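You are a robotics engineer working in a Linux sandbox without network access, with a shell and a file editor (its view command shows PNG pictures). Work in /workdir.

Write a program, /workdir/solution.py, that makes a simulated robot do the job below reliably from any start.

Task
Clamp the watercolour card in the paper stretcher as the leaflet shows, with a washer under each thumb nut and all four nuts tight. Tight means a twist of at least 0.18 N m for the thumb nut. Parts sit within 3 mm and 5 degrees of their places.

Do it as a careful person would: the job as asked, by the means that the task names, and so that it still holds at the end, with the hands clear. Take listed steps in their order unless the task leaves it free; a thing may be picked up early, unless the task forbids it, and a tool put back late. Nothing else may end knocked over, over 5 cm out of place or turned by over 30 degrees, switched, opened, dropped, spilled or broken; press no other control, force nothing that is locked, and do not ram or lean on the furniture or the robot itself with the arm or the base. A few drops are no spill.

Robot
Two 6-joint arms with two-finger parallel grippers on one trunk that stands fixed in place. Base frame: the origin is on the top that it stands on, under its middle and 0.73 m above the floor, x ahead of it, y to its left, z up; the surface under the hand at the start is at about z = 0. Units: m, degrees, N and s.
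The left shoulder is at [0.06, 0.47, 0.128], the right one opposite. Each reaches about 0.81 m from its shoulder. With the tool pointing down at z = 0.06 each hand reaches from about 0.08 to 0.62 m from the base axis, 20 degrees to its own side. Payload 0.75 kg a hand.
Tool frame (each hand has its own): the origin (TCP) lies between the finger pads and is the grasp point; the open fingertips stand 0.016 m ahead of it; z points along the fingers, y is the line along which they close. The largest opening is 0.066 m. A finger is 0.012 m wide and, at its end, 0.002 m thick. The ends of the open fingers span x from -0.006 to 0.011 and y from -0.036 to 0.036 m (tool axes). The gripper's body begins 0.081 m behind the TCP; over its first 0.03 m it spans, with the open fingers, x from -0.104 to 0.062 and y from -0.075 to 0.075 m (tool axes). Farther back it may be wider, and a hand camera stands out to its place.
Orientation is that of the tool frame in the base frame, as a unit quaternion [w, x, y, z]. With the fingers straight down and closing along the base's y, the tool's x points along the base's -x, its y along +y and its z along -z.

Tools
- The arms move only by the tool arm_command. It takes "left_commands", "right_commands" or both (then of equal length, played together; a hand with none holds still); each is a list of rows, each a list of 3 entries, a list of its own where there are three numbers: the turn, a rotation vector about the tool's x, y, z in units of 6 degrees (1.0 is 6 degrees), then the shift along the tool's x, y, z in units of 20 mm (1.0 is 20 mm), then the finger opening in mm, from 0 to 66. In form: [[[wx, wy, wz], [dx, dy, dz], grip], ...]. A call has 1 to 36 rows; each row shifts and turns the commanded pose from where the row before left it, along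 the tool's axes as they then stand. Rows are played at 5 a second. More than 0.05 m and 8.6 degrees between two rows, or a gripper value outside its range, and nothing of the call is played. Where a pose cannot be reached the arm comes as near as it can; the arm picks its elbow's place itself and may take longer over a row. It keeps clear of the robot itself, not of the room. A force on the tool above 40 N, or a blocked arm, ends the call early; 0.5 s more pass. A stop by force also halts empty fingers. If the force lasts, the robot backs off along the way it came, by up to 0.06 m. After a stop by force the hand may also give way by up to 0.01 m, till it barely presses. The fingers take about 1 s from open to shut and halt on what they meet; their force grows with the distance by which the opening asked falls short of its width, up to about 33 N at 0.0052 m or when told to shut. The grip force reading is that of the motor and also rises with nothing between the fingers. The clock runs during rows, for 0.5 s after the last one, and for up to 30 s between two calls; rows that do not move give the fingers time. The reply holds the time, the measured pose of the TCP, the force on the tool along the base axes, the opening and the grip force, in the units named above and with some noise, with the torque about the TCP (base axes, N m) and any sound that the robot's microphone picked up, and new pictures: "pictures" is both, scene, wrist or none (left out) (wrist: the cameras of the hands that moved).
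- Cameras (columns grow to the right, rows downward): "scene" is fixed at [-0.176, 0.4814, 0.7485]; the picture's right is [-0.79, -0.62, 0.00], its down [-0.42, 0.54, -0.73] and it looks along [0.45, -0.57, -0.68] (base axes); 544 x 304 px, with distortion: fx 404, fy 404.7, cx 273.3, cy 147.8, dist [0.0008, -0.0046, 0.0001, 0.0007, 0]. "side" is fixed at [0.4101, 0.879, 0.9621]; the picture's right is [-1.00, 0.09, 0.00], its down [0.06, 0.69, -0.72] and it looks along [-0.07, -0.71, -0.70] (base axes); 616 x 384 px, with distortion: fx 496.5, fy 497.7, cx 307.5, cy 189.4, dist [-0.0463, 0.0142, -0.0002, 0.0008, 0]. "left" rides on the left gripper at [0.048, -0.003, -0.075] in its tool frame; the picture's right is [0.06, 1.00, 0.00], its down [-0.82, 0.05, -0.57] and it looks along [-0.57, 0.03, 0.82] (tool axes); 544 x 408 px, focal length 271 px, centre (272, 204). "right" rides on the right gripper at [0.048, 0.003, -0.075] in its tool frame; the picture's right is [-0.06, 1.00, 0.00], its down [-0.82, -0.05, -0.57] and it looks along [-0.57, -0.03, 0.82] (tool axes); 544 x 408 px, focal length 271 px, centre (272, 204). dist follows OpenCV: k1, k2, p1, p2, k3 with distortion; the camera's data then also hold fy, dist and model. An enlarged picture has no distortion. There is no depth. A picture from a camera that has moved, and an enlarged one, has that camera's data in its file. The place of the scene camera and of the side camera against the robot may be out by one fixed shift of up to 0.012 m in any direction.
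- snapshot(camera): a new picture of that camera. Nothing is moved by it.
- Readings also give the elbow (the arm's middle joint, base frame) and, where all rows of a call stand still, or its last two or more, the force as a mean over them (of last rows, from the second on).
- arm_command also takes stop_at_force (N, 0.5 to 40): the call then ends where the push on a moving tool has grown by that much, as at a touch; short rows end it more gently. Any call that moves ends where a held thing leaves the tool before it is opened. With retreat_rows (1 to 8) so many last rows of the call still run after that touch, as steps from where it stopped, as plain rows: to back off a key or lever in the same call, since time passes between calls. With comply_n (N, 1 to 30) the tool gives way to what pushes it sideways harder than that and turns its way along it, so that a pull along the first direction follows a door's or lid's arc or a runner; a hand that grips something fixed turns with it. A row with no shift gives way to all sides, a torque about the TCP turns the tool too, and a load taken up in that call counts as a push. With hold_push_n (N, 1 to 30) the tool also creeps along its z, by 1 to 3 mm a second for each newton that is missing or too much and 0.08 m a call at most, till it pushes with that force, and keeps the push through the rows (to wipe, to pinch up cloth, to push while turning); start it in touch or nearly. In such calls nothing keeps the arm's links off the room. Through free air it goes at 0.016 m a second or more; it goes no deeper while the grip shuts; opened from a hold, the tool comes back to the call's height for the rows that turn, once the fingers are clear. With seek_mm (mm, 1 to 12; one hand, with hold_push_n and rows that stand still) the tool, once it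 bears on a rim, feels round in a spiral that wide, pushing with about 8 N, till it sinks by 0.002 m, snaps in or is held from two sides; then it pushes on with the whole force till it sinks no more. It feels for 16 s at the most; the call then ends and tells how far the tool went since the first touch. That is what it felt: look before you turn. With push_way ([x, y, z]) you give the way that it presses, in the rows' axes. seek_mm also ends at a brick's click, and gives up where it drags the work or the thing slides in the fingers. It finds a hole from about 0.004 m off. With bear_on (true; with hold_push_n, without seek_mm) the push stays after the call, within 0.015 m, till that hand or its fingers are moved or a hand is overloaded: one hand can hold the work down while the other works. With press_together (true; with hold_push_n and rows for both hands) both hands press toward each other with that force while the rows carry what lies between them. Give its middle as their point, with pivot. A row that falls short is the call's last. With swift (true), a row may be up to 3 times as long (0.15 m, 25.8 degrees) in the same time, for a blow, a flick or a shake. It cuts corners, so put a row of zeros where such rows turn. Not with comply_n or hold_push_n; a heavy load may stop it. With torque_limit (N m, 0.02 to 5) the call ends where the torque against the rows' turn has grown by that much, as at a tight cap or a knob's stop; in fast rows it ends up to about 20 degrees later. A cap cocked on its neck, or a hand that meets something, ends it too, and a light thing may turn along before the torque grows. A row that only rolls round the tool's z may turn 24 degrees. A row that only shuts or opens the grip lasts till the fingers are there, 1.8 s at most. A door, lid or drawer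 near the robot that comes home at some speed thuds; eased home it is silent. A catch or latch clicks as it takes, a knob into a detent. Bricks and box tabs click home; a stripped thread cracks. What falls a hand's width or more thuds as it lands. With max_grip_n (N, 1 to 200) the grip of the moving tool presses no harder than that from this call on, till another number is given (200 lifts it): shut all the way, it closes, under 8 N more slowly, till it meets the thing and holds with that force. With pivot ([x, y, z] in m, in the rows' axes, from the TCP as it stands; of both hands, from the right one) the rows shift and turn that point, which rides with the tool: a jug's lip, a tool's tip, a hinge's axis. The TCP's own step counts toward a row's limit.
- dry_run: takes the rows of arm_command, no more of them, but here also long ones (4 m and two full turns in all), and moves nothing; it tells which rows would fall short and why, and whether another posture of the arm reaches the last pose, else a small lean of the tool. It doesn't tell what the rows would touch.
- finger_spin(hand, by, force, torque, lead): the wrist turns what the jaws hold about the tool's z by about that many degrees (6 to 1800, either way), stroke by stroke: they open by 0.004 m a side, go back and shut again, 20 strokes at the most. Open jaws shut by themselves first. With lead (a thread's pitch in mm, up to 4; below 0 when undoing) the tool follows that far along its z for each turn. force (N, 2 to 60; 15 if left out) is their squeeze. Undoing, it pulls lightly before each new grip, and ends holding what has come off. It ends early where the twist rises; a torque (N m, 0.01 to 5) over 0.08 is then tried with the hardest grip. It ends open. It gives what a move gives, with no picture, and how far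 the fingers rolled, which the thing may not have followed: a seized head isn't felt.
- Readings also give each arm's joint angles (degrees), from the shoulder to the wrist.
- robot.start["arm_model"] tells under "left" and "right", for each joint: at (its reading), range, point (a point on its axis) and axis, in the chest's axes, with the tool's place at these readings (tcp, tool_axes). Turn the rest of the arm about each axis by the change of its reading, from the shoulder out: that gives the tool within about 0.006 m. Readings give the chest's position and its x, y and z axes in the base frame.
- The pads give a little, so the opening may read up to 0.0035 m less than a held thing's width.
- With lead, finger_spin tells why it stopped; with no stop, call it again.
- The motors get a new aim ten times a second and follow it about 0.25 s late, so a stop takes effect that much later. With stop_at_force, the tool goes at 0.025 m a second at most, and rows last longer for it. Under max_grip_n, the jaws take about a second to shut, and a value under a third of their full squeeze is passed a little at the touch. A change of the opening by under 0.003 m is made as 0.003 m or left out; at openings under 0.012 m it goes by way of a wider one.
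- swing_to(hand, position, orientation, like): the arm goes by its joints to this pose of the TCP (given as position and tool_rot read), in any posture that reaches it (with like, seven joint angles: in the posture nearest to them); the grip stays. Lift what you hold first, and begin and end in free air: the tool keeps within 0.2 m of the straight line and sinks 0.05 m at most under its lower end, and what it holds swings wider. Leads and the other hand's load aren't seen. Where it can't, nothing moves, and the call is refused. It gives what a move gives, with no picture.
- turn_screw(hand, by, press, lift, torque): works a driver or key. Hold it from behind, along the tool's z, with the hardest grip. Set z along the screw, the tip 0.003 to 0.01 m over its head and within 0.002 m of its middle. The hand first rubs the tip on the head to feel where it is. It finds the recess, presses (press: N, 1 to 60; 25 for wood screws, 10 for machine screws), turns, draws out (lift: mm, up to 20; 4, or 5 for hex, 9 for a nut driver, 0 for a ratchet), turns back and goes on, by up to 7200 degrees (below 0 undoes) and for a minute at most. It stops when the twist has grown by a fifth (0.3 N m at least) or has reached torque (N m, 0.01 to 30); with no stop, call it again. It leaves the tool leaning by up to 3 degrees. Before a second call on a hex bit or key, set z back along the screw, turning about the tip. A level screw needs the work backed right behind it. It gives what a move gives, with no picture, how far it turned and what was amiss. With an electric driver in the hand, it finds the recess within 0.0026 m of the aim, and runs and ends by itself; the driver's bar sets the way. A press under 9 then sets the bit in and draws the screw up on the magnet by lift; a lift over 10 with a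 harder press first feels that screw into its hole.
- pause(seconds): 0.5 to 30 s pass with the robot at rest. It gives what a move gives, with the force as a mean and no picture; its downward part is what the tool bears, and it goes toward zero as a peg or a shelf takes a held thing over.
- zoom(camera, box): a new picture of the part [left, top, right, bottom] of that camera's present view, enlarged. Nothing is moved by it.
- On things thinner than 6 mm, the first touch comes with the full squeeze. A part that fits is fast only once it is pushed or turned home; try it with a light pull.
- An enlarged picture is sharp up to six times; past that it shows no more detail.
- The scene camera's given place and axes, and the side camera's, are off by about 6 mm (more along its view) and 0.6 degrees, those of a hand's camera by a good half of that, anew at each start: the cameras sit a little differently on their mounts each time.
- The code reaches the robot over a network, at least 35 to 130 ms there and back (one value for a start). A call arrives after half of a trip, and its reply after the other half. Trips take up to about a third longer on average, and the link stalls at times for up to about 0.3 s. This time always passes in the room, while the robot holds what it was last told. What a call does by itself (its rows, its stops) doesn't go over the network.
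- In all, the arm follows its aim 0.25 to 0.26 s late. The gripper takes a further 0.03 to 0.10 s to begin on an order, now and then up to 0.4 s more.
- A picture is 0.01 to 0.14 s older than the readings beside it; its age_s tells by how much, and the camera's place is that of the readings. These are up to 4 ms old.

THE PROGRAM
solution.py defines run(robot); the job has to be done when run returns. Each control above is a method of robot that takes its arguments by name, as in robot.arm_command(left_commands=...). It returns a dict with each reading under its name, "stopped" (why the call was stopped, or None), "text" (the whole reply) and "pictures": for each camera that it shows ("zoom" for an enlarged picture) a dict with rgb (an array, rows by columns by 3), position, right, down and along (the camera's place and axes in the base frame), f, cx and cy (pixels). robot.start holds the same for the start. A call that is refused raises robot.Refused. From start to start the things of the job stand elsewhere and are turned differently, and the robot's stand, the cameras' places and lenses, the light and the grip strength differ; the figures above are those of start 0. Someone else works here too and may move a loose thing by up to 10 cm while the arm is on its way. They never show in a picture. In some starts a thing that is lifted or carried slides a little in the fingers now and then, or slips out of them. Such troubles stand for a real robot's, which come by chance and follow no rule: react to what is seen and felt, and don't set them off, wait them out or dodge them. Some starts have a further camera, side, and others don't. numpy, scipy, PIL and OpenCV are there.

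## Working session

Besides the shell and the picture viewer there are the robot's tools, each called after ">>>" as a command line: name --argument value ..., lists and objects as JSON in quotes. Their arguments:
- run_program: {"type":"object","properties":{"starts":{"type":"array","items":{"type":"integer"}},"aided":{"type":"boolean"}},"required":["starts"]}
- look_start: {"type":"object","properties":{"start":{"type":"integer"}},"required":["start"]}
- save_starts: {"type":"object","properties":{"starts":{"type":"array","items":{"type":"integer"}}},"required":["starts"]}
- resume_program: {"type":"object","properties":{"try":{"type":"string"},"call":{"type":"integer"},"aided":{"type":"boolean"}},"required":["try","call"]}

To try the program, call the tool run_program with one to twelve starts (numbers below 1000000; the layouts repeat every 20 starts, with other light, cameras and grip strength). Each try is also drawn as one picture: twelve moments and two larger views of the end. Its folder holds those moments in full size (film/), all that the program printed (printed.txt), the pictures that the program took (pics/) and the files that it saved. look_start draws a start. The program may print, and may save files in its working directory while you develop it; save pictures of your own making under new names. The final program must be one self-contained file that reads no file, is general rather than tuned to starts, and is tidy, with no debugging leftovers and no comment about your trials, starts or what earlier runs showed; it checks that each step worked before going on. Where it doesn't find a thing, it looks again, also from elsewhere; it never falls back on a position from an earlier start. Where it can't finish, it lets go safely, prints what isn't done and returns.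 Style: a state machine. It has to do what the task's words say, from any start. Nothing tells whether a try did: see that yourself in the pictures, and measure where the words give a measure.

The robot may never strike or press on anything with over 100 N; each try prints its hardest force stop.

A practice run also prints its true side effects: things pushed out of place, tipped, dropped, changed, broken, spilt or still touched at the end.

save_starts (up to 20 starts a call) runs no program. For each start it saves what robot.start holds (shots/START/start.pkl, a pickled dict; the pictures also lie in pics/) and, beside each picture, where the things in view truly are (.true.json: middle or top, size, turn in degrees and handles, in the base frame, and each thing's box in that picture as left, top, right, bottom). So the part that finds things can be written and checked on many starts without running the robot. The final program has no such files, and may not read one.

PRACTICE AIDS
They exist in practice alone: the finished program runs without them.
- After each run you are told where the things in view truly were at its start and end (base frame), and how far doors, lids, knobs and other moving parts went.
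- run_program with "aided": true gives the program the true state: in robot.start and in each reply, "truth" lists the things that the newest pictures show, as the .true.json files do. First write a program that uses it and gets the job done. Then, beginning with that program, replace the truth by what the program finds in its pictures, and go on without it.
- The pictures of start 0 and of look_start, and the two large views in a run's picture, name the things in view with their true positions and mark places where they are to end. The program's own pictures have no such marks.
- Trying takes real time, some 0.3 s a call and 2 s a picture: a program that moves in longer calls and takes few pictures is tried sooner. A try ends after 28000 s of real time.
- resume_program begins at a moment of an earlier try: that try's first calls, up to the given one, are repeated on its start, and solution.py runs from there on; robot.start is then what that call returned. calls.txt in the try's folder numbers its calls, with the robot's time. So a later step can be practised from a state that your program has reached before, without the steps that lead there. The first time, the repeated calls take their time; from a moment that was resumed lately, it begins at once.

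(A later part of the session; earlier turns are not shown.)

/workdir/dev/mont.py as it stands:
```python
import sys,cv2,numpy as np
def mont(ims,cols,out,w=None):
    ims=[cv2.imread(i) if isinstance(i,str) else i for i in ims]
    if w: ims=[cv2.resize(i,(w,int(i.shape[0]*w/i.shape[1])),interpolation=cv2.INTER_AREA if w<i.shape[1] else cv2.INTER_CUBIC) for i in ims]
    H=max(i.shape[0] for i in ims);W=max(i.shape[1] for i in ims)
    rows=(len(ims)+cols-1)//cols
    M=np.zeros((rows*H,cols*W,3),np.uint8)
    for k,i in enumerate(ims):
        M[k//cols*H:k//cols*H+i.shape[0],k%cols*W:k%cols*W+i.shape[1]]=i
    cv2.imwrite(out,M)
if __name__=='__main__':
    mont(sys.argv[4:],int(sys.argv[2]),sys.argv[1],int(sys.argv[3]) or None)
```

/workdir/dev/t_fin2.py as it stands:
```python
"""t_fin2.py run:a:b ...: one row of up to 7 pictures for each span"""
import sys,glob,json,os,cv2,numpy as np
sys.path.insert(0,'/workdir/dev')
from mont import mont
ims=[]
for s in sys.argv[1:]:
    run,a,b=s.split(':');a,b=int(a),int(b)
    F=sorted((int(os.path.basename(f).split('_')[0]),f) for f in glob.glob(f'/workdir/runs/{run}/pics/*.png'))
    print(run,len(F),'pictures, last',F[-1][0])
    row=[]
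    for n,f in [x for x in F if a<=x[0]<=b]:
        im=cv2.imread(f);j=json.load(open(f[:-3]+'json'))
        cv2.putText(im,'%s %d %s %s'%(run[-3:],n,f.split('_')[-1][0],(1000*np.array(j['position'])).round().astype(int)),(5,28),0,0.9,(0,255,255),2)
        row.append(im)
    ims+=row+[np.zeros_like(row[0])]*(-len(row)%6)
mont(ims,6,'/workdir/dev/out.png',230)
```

View /workdir/runs/038_start322/film.png

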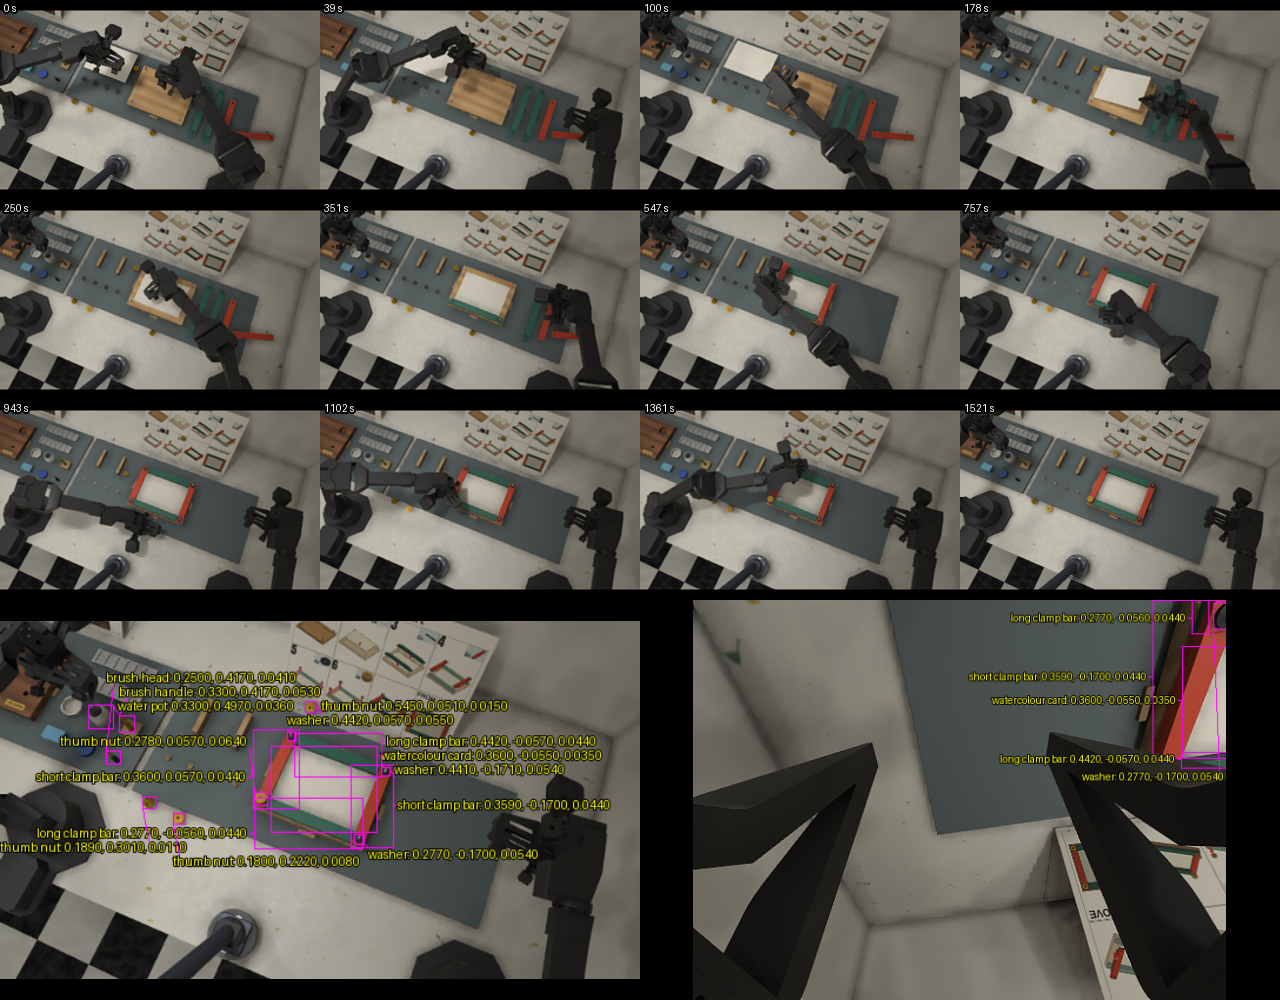

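View /workdir/runs/038_start337/film.png

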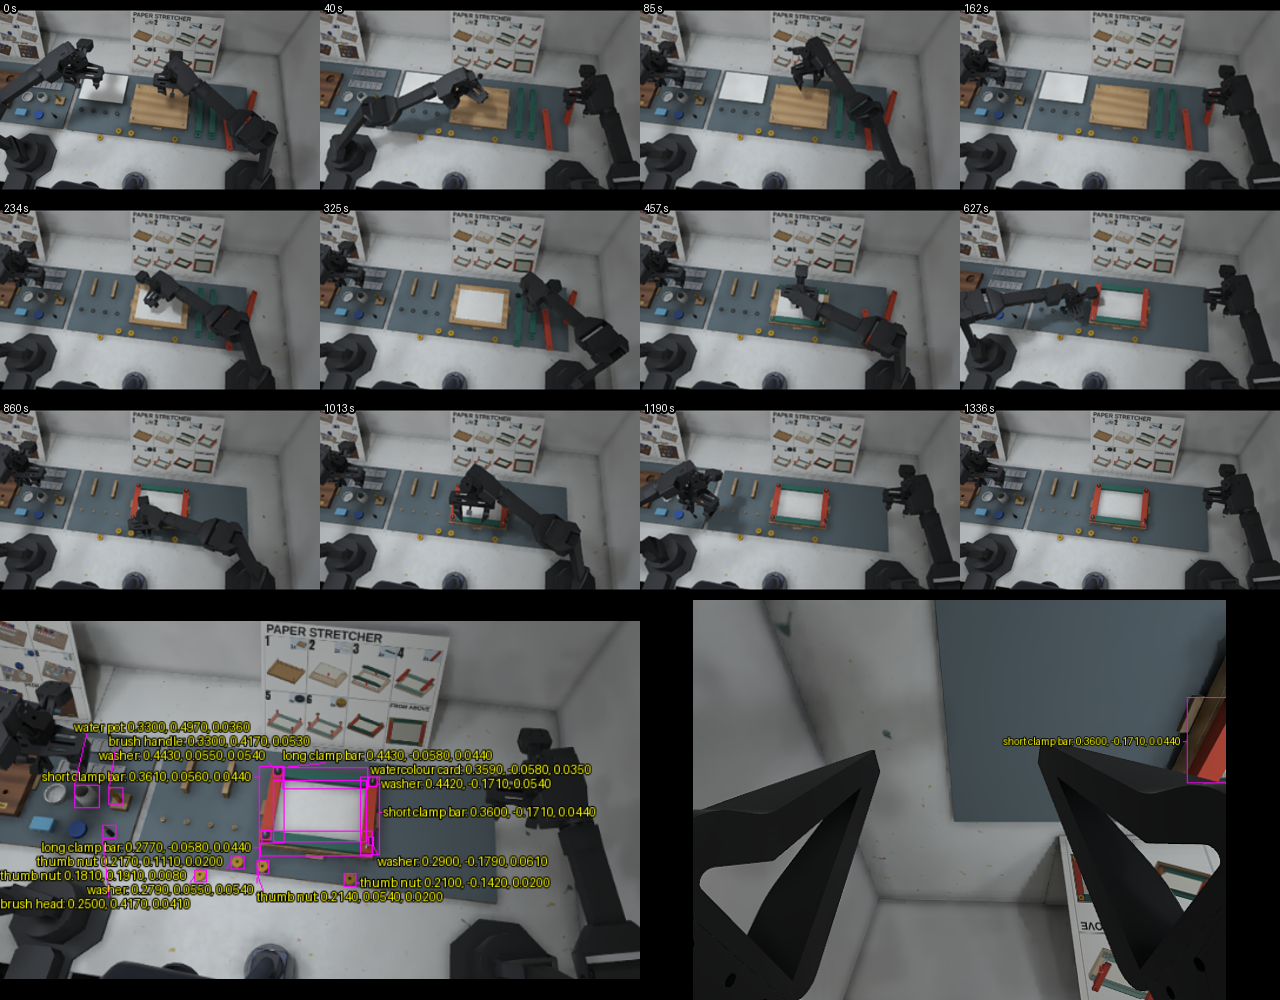

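```bash
cd /workdir && tail -120 runs/038_start322/calls.txt | cut -c1-50 | paste - - - - | cut -c1-200; python3 dev/t_fin2.py 038_start322:642:677
```

```text
520 1137.8 s arm_command	521 1139.0 s arm_command	522 1140.1 s arm_command	523 1143.9 s arm_command
524 1145.0 s arm_command	525 1145.9 s arm_command	526 1146.7 s arm_command	527 1148.2 s arm_command
528 1149.0 s arm_command	529 1155.7 s arm_command	530 1156.9 s arm_command	531 1157.6 s swing_to
532 1158.8 s arm_command	533 1160.7 s arm_command	534 1161.8 s arm_command	535 1162.8 s arm_command
536 1163.5 s arm_command	537 1164.9 s arm_command	538 1166.7 s arm_command	539 1168.4 s arm_command
540 1170.2 s arm_command	541 1171.9 s arm_command	542 1173.7 s arm_command	543 1174.8 s arm_command
544 1176.0 s arm_command	545 1177.6 s arm_command	546 1182.5 s arm_command	547 1187.7 s arm_command
548 1195.7 s arm_command	549 1201.9 s arm_command	550 1207.4 s arm_command	551 1217.9 s arm_command
552 1219.2 s arm_command	553 1220.4 s arm_command	554 1221.4 s arm_command	555 1222.5 s arm_command
556 1223.7 s arm_command	557 1225.3 s arm_command	558 1230.8 s arm_command	559 1232.0 s arm_command
560 1233.1 s arm_command	561 1234.1 s arm_command	562 1235.3 s arm_command	563 1236.5 s arm_command
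564 1237.6 s arm_command	565 1238.7 s arm_command	566 1240.1 s arm_command	567 1241.1 s arm_command
568 1241.9 s arm_command	569 1243.0 s arm_command	570 1244.2 s arm_command	571 1245.4 s arm_command
572 1249.2 s arm_command	573 1253.4 s arm_command	574 1255.8 s arm_command	575 1256.8 s arm_command
576 1257.8 s arm_command	577 1258.8 s arm_command	578 1259.8 s arm_command	579 1260.5 s arm_command
580 1262.1 s arm_command	581 1262.9 s arm_command	582 1270.2 s arm_command	583 1271.4 s arm_command
584 1272.5 s arm_command	585 1276.3 s arm_command	586 1279.0 s arm_command	587 1284.6 s arm_command
588 1289.2 s arm_command	589 1294.7 s arm_command	590 1299.5 s arm_command	591 1304.2 s arm_command
592 1306.0 s arm_command	593 1310.1 s arm_command	594 1314.1 s arm_command	595 1317.5 s arm_command
596 1321.2 s arm_command	597 1326.5 s arm_command	598 1329.0 s arm_command	599 1337.3 s arm_command
600 1342.9 s arm_command	601 1347.8 s arm_command	602 1350.6 s arm_command	603 1354.7 s arm_command
604 1361.1 s arm_command	605 1366.1 s arm_command	606 1370.4 s arm_command	607 1374.7 s arm_command
608 1379.9 s arm_command	609 1385.0 s arm_command	610 1388.7 s arm_command	611 1392.1 s arm_command
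612 1397.2 s arm_command	613 1402.2 s arm_command	614 1407.0 s arm_command	615 1410.8 s arm_command
616 1413.2 s arm_command	617 1417.1 s arm_command	618 1422.7 s arm_command	619 1426.3 s arm_command
620 1428.9 s arm_command	621 1434.9 s arm_command	622 1438.2 s arm_command	623 1441.4 s arm_command
624 1445.0 s arm_command	625 1454.1 s arm_command	626 1462.1 s arm_command	627 1465.5 s arm_command
628 1468.6 s arm_command	629 1473.7 s arm_command	630 1476.9 s arm_command	631 1480.9 s arm_command
632 1489.2 s arm_command	633 1491.9 s arm_command	634 1496.9 s arm_command	635 1499.5 s arm_command
636 1503.5 s arm_command	637 1508.2 s arm_command	638 1517.6 s arm_command	639 1520.6 s arm_command
038_start322 490 pictures, last 695
```

View /workdir/dev/out.png

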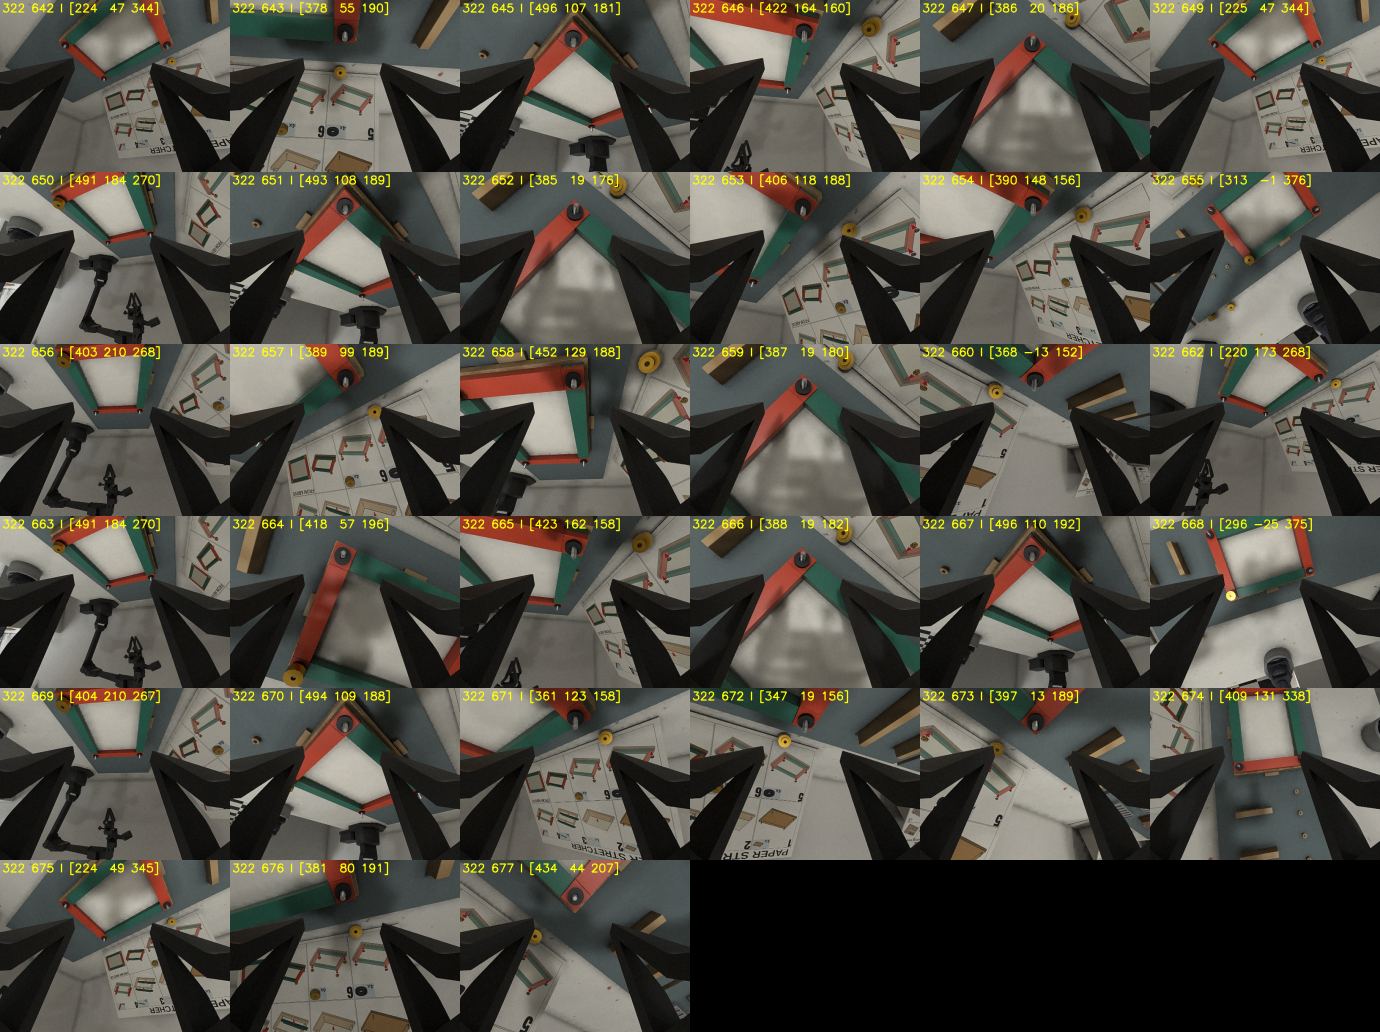

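```bash
cd /workdir && python3 dev/t_fin2.py 038_start322:600:641
```

```text
038_start322 490 pictures, last 695
```

View /workdir/dev/out.png

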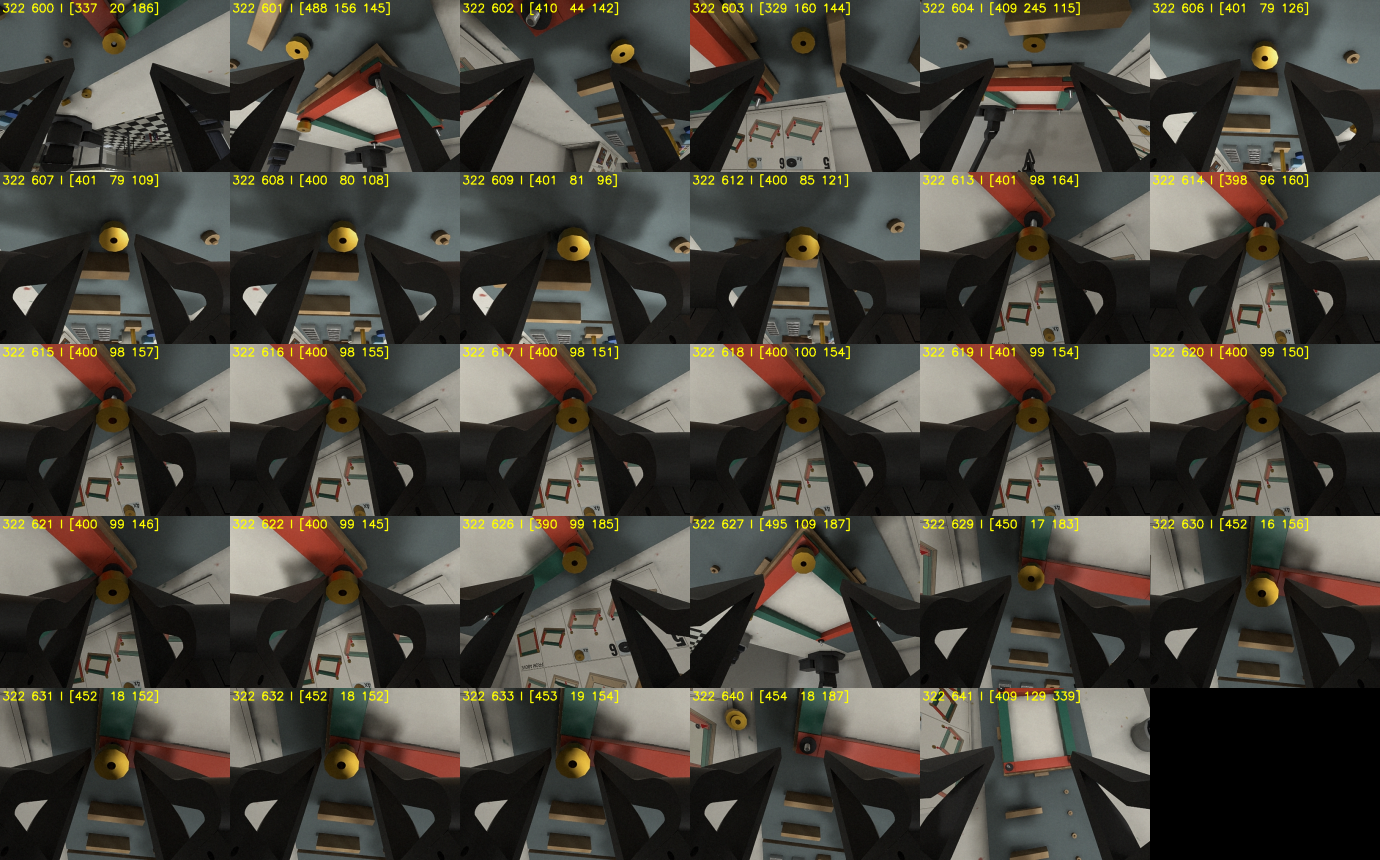

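```bash
cd /workdir && ls -la dev/src && wc -l dev/src/* && grep -n "^class \|^def \|    def " solution.py | sed -n 150,330p | cut -c1-110 | paste - - | cut -c1-220
```

```text
total 172
drwxr-xr-x  2 agent agent  4096 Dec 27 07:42 .
drwxr-xr-x 15 agent agent  4096 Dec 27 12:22 ..
-rw-r--r--  1 agent agent  1546 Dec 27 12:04 00_head.py
-rw-r--r--  1 agent agent  3084 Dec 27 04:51 10_geometry.py
-rw-r--r--  1 agent agent  9853 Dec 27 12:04 20_shapes.py
-rw-r--r--  1 agent agent 13488 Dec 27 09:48 30_vision.py
-rw-r--r--  1 agent agent  7690 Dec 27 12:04 40_kinematics.py
-rw-r--r--  1 agent agent 11935 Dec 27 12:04 50_arm.py
-rw-r--r--  1 agent agent  1998 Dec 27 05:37 55_room.py
-rw-r--r--  1 agent agent  5728 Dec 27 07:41 58_parts.py
-rw-r--r--  1 agent agent  7288 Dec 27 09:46 60_finding.py
-rw-r--r--  1 agent agent 12292 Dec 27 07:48 70_cell.py
-rw-r--r--  1 agent agent 14410 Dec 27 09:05 72_eyes.py
-rw-r--r--  1 agent agent 12455 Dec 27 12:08 75_plan.py
-rw-r--r--  1 agent agent 11601 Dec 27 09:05 80_hands.py
-rw-r--r--  1 agent agent  6511 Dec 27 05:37 82_card.py
-rw-r--r--  1 agent agent  5814 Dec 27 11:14 85_nuts.py
-rw-r--r--  1 agent agent  8477 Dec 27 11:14 90_job.py
    69 dev/src/00_head.py
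   100 dev/src/10_geometry.py
   201 dev/src/20_shapes.py
   258 dev/src/30_vision.py
   139 dev/src/40_kinematics.py
   239 dev/src/50_arm.py
    39 dev/src/55_room.py
   111 dev/src/58_parts.py
   139 dev/src/60_finding.py
   224 dev/src/70_cell.py
   240 dev/src/72_eyes.py
   204 dev/src/75_plan.py
   230 dev/src/80_hands.py
   128 dev/src/82_card.py
   115 dev/src/85_nuts.py
   195 dev/src/90_job.py
  2631 total
1329:    def free_seats(self, kind):	1333:    def seat_place(self, part, seat):
1337:    def seat_under(self, part):	1347:    def whim(self):
1351:    def holder(self, part):	1354:    def lying(self, without=None):
1357:    def solids(self, without=None):	1360:    def screens(self, without=None, viewer=None):
1365:    def busy_hands(self, viewer=None):	1368:    def other(self, arm):
1371:    def obstacles(self, arm):	1376:    def room_for(self, arm, tool, solids=None):
1384:    def route(self, arm, goal):	1391:        def clear(joints, wanted):
1409:    def travel(self, arm, goal, **options):	1415:    def go(self, arm, goal, **options):
1422:    def park(self, arm):	1427:    def viewpoints(self, arm, point, distance, pitches=(-35, -15, 5, 25, 45)):
1435:    def viewpoint(self, arm, points, distance, unlike=(), screens=()):	1450:    def colour_cast(self, arm, shot):
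1463:    def sight_base(self, arm, shot):	1468:        def rating(fit):
1480:    def sight_fingers(self, arm, shot):	1485:    def calibration_postures(self, arm, count):
1499:    def calibrate(self, arm):	1522:class Lookout:
1525:    def __init__(self, cell):	1528:    def allowed(self, kind, without=None):
1533:        def test(points):	1545:    def finds(self, kind, views, without=None, **window):
1554:    def missing(self, kind):	1557:    def gather(self, views):
1565:    def survey(self, views=()):	1571:        def cover(shown, eye):
1596:    def views_of(self, arm, points, distance, screens=(), unlike=()):	1609:    def close_views(self, arm, part, place, unlike=()):
1612:    def confirm(self, arm, part):	1624:    def check_grip(self, arm, keep=True):
1648:    def sees_stud(self, arm):	1659:    def measure(self, arm):
1678:    def fit_base(self, views, guess, doubt, reaches, viewer=None):	1686:    def track_base(self, views, viewer=None):
1693:    def refind_base(self, arm):	1703:    def follow_nut(self, arm, nut):
1712:    def seat_miss(self, arm, part):	1727:    def inspect(self, arm, part):
1752:def way_out(tool):	1759:def tidied(kind, place):
1770:def cheapest(options, default=None):	1774:class Move:
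1777:    def __init__(self, cost, arm, grip, twin, goal, seat=None, aloft=False):	1782:class Planner:
1787:    def __init__(self, cell):	1790:    def hold(self, arm, kind, place, grip, solids, limit=np.inf, rise=HOVER, lowest=-0.6):
1810:    def seat_goals(self, kind):	1814:    def carry(self, part, goals, grips, limit=np.inf):
1830:    def seating_grips(self, part, arm, grips):	1837:    def rests(self, part, stances, onward, count=24):
1859:    def meeting(self, part):	1882:    def relay(self, part, stances, onward, limit=np.inf):
1895:    def flattening(self, part):	1903:    def clearings(self, part):
1917:    def dragging(self, part, goals):	1925:    def plan(self, part):
1956:class StudSearch:	1959:    def __init__(self, mouths):
1966:    def chances(self, offsets):	1969:    def learn(self, track, entered):
1975:    def aim(self):	1979:class Handler:
1986:    def __init__(self, cell, lookout, planner):	1989:    def take(self, part, move):
1995:        def grasp(back=0.0):	2019:    def bring(self, arm, goal, rise):
2029:    def lower(self, arm, place, keep=False):	2039:    def take_aim(self, arm, spot):
2050:    def find_studs(self, arm, spot):	2074:    def thread_on(self, arm, seat):
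2097:    def ease_in(self, arm, goal, outward):	2107:    def drag(self, part, goals):
2125:    def put_down(self, arm, goal):	2137:    def lay_aside(self, arm):
2149:    def let_down(self, arm):	2161:    def release(self, arm):
2167:    def withdraw(self, arm):	2177:class CardGrip:
2189:    def __init__(self, end, offset, skew, side):	2196:    def tool(self, card, pitch, tip, opening=OPENING):
2201:    def tilted(self, card, slope, span):	2206:    def bearing(self, card, slope, span, pitch):
2210:    def way_in(self, card):	2214:    def scoop(self, card):
2218:    def way_out(self, card):	2225:class CardHandler:
2231:    def __init__(self, cell, lookout):	2234:    def strain(self, arm, tools, solids):
2241:    def plan(self, card):	2256:    def take(self, card, move):
2275:    def lay(self, move, insist=False):	2298:class Tightener:
2318:    def __init__(self, cell, lookout):	2321:    def around(self, nut, axes, offset=0.0):
2325:    def stance(self, nut):	2336:    def grab(self, arm, nut, axis, offset, squeeze):
2354:    def wind_back(self, arm, degrees):	2360:    def pull(self, arm, friction):
2371:    def stroke(self, arm, nut):	2380:    def tighten(self, nut):
2408:class Job:	2416:    def __init__(self, robot):
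2429:    def run(self, state):	2440:    def locate(self):
2458:    def calibrate(self):	2465:    def survey(self):
2471:    def choose(self):	2487:    def nearer_arm(self):
2490:    def inspect(self):	2495:    def plan(self):
2503:    def shove(self):	2508:    def take(self):
2512:    def hold_out(self):	2519:    def put_down(self):
2524:    def seat(self):	2532:    def verify(self):
2545:    def nudge(self):	2550:    def tighten(self):
2554:    def recover(self):	2565:    def relocate(self):
2569:    def free(self, arm):	2582:    def finish(self):
2594:def run(robot):	
```

```bash
cd /workdir && cat dev/src/85_nuts.py dev/src/90_job.py
```

```text
# ---------------------------------------------------------------- turning the nuts

class Tightener:
    """Turns a nut down its stud with the last joint, stroke by stroke, and measures the twist at the end.

    That joint's axis passes close to one edge of the pads, where they squeeze a nut out. So the
    hand is centred by sight for each stroke. For the last pull the nut is taken in mid-pad, and
    by the flats on which the last stroke had it.
    """

    LEAN_COST = 2.6
    OPENING = 0.037
    DEPTH = 0.0115
    CLEAR = 0.016
    GRABS = 5
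    STROKE = 290
    STROKES = 26
    BEARING = 0.004
    SQUEEZE = 18
    SNUG = 0.12
    MARGINS = (0.1, 0.1, 0.055, 0.055, 0.04, 0.03, 0.02)

    def __init__(self, cell, lookout):
        self.cell, self.lookout = cell, lookout

    def around(self, nut, axes, offset=0.0):
        """The tool's pose with these axes that has the nut between the fingers."""
        return pose(nut.place[:3, 3], axes) @ pose((-offset, 0, -self.DEPTH))

    def stance(self, nut):
        """The arm that stands best over a nut, and its tool's pose there; far out it has to lean."""
        options = []
        for arm, lean in product(self.cell.arms, range(16)):
            tool = self.around(nut, leaning(heading(nut.place[:3, 3] - arm.chain.shoulder), -lean))
            options.append((arm.strain(np.array([tool, tool @ pose(-HOVER * UP)])).max() + self.LEAN_COST * lean, arm, tool))
        cost, arm, tool = cheapest(options)
        say('   stance', arm.name, 'cost %.0f lean %.0f' % (cost, angle_between(tool[:3, 2], -UP)))
        if cost == np.inf:
            raise Trouble("neither hand can turn a thumb nut")
        return arm, tool

    def grab(self, arm, nut, axis, offset, squeeze):
        """Brings the open hand down round the nut and shuts it; again, if the arm has settled elsewhere."""
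        marks = np.array([self.DEPTH * UP])
        for _ in range(self.GRABS):
            self.lookout.follow_nut(arm, nut)
            tool = self.around(nut, swing(arm.tool[:3, 2], axis) @ arm.tool[:3, :3], offset)
            _, beside, below = apply(inverse(arm.tool), nut.place[:3, 3])
            if abs(beside) > 0.0035 and below > 0.02:
                arm.settle(tool @ pose(-0.02 * UP), marks, 0.002, 0.003)
            arm.settle(tool, marks, 0.0011, 0.0025)
            say('      centred', 1000 * apply(inverse(arm.tool), nut.place[:3, 3]), arm.force, arm.robot.n)
            arm.relax(rest=0)
            arm.set_fingers(0.0, squeeze)
            miss = apply(inverse(arm.tool), nut.place[:3, 3]) - (offset, 0, self.DEPTH)
            say('      shut', 1000 * miss, 'gap %.1f' % (1000 * arm.gap))
            if abs(arm.gap - 2 * NUT_RADIUS) < 0.004 and (np.abs(miss) < (0.0025, 0.004, 0.004)).all():
                return
            arm.set_fingers(self.OPENING, look=True)
        raise Trouble("the fingers missed a thumb nut")

    def wind_back(self, arm, degrees):
        """Turns the open hand back above the nut. Returns the joint's own friction."""
        if arm.roll(-degrees, 23.9, rest=2, look=True):
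            raise Trouble("the fingers caught on something")
        return abs(arm.torque[2])

    def pull(self, arm, friction):
        """Turns on in short steps till the twist is reached, or the pads slip. Returns the twist."""
        start, twists = arm.tool[:3, 3], [0.0]
        for step in range(20):
            stopped = arm.roll(4, 4, rest=3)
            twists.append(arm.torque[2] - friction)
            twist, slip = sorted(twists)[-2], np.linalg.norm(arm.tool[:3, 3] - start)
            if stopped or twist > TIGHT + self.MARGINS[0] or slip > 0.0035 or (step > 10 and twist < self.SNUG):
                break
        say('   pull', np.array(twists), 'friction %.2f' % friction, 1000 * (arm.tool[:3, 3] - start), 'gap %.1f' % (1000 * arm.gap), true(arm, part=Part(NUT, None), place=arm.tool))
        return twist

    def stroke(self, arm, nut):
        """Turns the held nut on. Returns whether it is snug.

        Strokes would walk the base over its cleats, so the hand bears toward where the stud stood at first.
        """
        astray = (nut.place[:3, 3] - apply(self.cell.home, STUDS[nut.seat])) * (1, 1, 0)
        arm.bear(-astray / max(1, np.linalg.norm(astray) / self.BEARING))
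        return bool(arm.roll(self.STROKE, 12, torque_limit=self.SNUG))

    def tighten(self, nut):
        """Runs a nut down and pulls it tight. Where the pads keep slipping, the margin narrows from pull to pull."""
        arm, tool = self.stance(nut)
        arm.opening, axis = self.OPENING, tool[:3, 2]
        self.cell.travel(arm, arm.reach(tool @ pose(-HOVER * UP)), rest=0)
        frictions, pulls, snug = [], [], False
        for _ in range(self.STROKES):
            roll = np.degrees(arm.joints[5])
            if snug:
                self.wind_back(arm, 45 * round((roll + 10) / 45))
                self.grab(arm, nut, axis, TIP_MIDDLE, FULL_SQUEEZE)
                pulls.append(self.pull(arm, np.median(frictions)))
                nut.tight = max(pulls) > TIGHT + min(self.MARGINS[:len(pulls)])
                snug = pulls[-1] > self.SNUG
            else:
                frictions.append(self.wind_back(arm, roll + self.STROKE / 2))
                self.grab(arm, nut, axis, 0.0013, self.SQUEEZE)
                snug = self.stroke(arm, nut)
                say('   stroke', (arm.reply['stopped'] or '')[:60], 'gap %.1f' % (1000 * arm.gap), arm.force, '%.2f %.2f' % (arm.torque[2], frictions[-1]), true(arm, part=nut, place=arm.tool))
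            nut.turned = True
            arm.set_fingers(self.OPENING)
            arm.rise(-(HOVER if nut.tight else self.CLEAR) * axis, rest=0)
            if nut.tight:
                return
        raise Trouble("a thumb nut does not get tight")


# ---------------------------------------------------------------- the job

class Job:
    """The state machine. Each state is a method that returns the next one; a mishap leads to recover."""

    STEPS = 400
    SETBACKS = 30
    SETBACKS_PER_PART = 8
    SURVEYS = 6

    def __init__(self, robot):
        self.robot = robot
        self.mishaps = (Trouble, robot.Refused, ValueError, cv2.error)
        self.cell = Cell(robot)
        self.lookout = Lookout(self.cell)
        self.planner = Planner(self.cell)
        self.hands = Handler(self.cell, self.lookout, self.planner)
        self.cards = CardHandler(self.cell, self.lookout)
        self.tightener = Tightener(self.cell, self.lookout)
        self.views, self.calibrated = [], []
        self.part = self.move = self.trouble = self.failed = None
        self.setbacks = self.surveys = 0

    def run(self, state):
        for _ in range(self.STEPS):
            say(enter(self, state))
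            try:
                state = state()
            except self.mishaps as trouble:
                say('TROUBLE', trouble)
                self.trouble, self.failed, self.setbacks = trouble, state, self.setbacks + 1
                state = self.recover if self.setbacks < self.SETBACKS else None
            if state is None:
                break
        self.finish()

    def locate(self):
        """Finds the stretcher's base; after a failure, the hands look from elsewhere as well."""
        cell, pictures = self.cell, self.robot.start["pictures"]
        views = [View(pictures[name], white_gains(pictures[name]["rgb"])) for name in ("scene", "side") if name in pictures]
        for arm in cell.arms:
            if self.setbacks:
                spot = np.r_[cell.chance.uniform((0.25, -0.15), (0.45, 0.1)), 0]
                joints = cell.viewpoint(arm, spot[None], 0.4)
                cell.travel(arm, arm.joints if joints is None else joints, look=True)
            views.append(arm.view())
        base = find_base(views)
        if base is None:
            raise Trouble("the stretcher's base was not found")
        cell.home, cell.room = base, surroundings(base, [arm.chain.shoulder for arm in cell.arms])
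        cell.right.chain.wall = base[1, 3] - WALL
        cell.place_base(base)
        return self.calibrate

    def calibrate(self):
        for arm in self.cell.arms:
            if arm not in self.calibrated:
                self.views += [arm.view(shot) for shot in self.cell.calibrate(arm)]
                say('   calibrated', arm.name, np.array([arm.calibration.miss(s) for s in arm.sightings]))
                self.calibrated.append(arm)
        return self.survey

    def survey(self):
        self.surveys += 1
        self.lookout.survey(self.views)
        self.views = []
        return self.choose

    def choose(self):
        """Picks the next part in the leaflet's order; one that is already on the base comes first."""
        cell = self.cell
        for kind in KINDS:
            if self.lookout.missing(kind):
                self.trouble = f"a {kind.name} was not found"
                return self.survey if self.surveys < self.SURVEYS else None
            waiting = [part for part in cell.parts if part.kind is kind and not part.done]
            if waiting:
                self.part = min(waiting, key=lambda part: (not cell.on_base(part), part.setbacks, abs(part.place[1, 3])))
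                cell.restless = 8 * max(0, self.part.setbacks - 1)
                if self.part.setbacks > self.SETBACKS_PER_PART:
                    return None
                return self.inspect if self.part.seat is None else self.verify
        return None

    def nearer_arm(self):
        return self.cell.left if self.part.place[1, 3] > 0 else self.cell.right

    def inspect(self):
        self.lookout.inspect(self.nearer_arm(), self.part)
        self.part.seat = self.cell.seat_under(self.part)
        return self.plan if self.part.seat is None else self.verify

    def plan(self):
        self.move = (self.cards if self.part.kind is CARD else self.planner).plan(self.part)
        if self.move is None:
            if self.cell.holder(self.part):
                raise Trouble(f"the other hand cannot take the {self.part.kind.name} over")
            return self.shove
        say('   move', self.move.arm.name, 'cost %.0f' % self.move.cost, 'seat', self.move.seat, 'pitch %.0f' % angle_between(self.move.grip.place[:3, 2], -UP), self.move.grip.place[:3, 3] * 1000, self.move.goal[:3, 3] * 1000)
        return self.take

    def shove(self):
        self.part.setbacks += 1
        self.hands.drag(self.part, self.planner.clearings(self.part))
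        return self.choose

    def take(self):
        (self.cards if self.part.kind is CARD else self.hands).take(self.part, self.move)
        return self.seat if self.move.seat is not None else self.hold_out if self.move.aloft else self.put_down

    def hold_out(self):
        arm = self.move.arm
        self.cell.travel(arm, arm.reach(self.move.goal @ inverse(arm.grip)), look=True, rest=2)
        arm.relax(look=True)
        self.lookout.check_grip(arm)
        return self.plan

    def put_down(self):
        self.hands.put_down(self.move.arm, self.move.goal)
        self.part.setbacks += 0.5
        return self.inspect

    def seat(self):
        if self.part.kind is CARD:
            self.cards.lay(self.move)
        else:
            self.hands.thread_on(self.move.arm, self.move.seat)
        self.part.seat = self.move.seat
        return self.verify

    def verify(self):
        """Looks whether the part is home. A nut that is on its thread keeps its seat in any case."""
        part, loose = self.part, self.part.kind is NUT and not self.part.tight
        miss = self.lookout.seat_miss(self.nearer_arm(), part)
        if miss is not None and part.kind is CARD:
            if np.abs(miss[:, :2]).max() > 0.0026 or np.linalg.norm(miss.mean(0)[:2]) > 0.0011 + 0.00015 * part.setbacks:
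                return self.nudge
        elif miss is None or miss[:, 2].max() > SEATED + loose * THREAD_LENGTH:
            part.seat, part.tight = part.seat if part.turned else None, False
            raise Trouble(f"the {part.kind.name} is not " + ("at its place" if miss is None else "all the way down"))
        part.done = not loose
        return self.tighten if loose else self.choose

    def nudge(self):
        self.part.setbacks += 1
        self.hands.drag(self.part, [(0, self.cell.seat_place(self.part, 0), 0)])
        return self.choose

    def tighten(self):
        self.tightener.tighten(self.part)
        return self.verify

    def recover(self):
        """Frees the hands, then goes on from the last sound state."""
        if self.part:
            self.part.setbacks += 1
        for arm in self.cell.arms:
            self.free(arm)
        if len(self.calibrated) == len(self.cell.arms):
            return self.relocate if self.failed in (self.seat, self.verify, self.nudge, self.tighten) else self.choose
        self.cell.restless = 8 * self.setbacks
        return None if self.setbacks > self.SURVEYS else self.calibrate if self.calibrated else self.locate

    def relocate(self):
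        self.lookout.refind_base(self.nearer_arm())
        return self.choose

    def free(self, arm):
        """Lays down what a hand still holds, and lifts the hand."""
        if not arm.anchored:
            arm.anchor()
        if arm.part and arm.gap < arm.width - 0.004:
            arm.lose()
        if not arm.part:
            return self.hands.withdraw(arm)
        try:
            self.cards.lay(self.move, insist=True) if arm.part.kind is CARD else self.hands.lay_aside(arm)
        except Trouble:
            self.hands.let_down(arm) if arm.part else self.hands.withdraw(arm)

    def finish(self):
        """Takes the hands clear, and tells what is left undone."""
        for step, arm in product((self.free, self.cell.park), self.cell.arms):
            with suppress(*self.mishaps):
                step(arm)
        undone = {kind.name: len(kind.seats) - sum(part.done for part in self.cell.parts if part.kind is kind) for kind in KINDS}
        if any(undone.values()):
            print("Not done:", ", ".join(f"{count} x {name}" for name, count in undone.items() if count), f"({self.trouble})")
        else:
            print("The card is clamped, and all four thumb nuts are tight.")


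def run(robot):
    job = Job(robot)
    job.run(job.locate)
```

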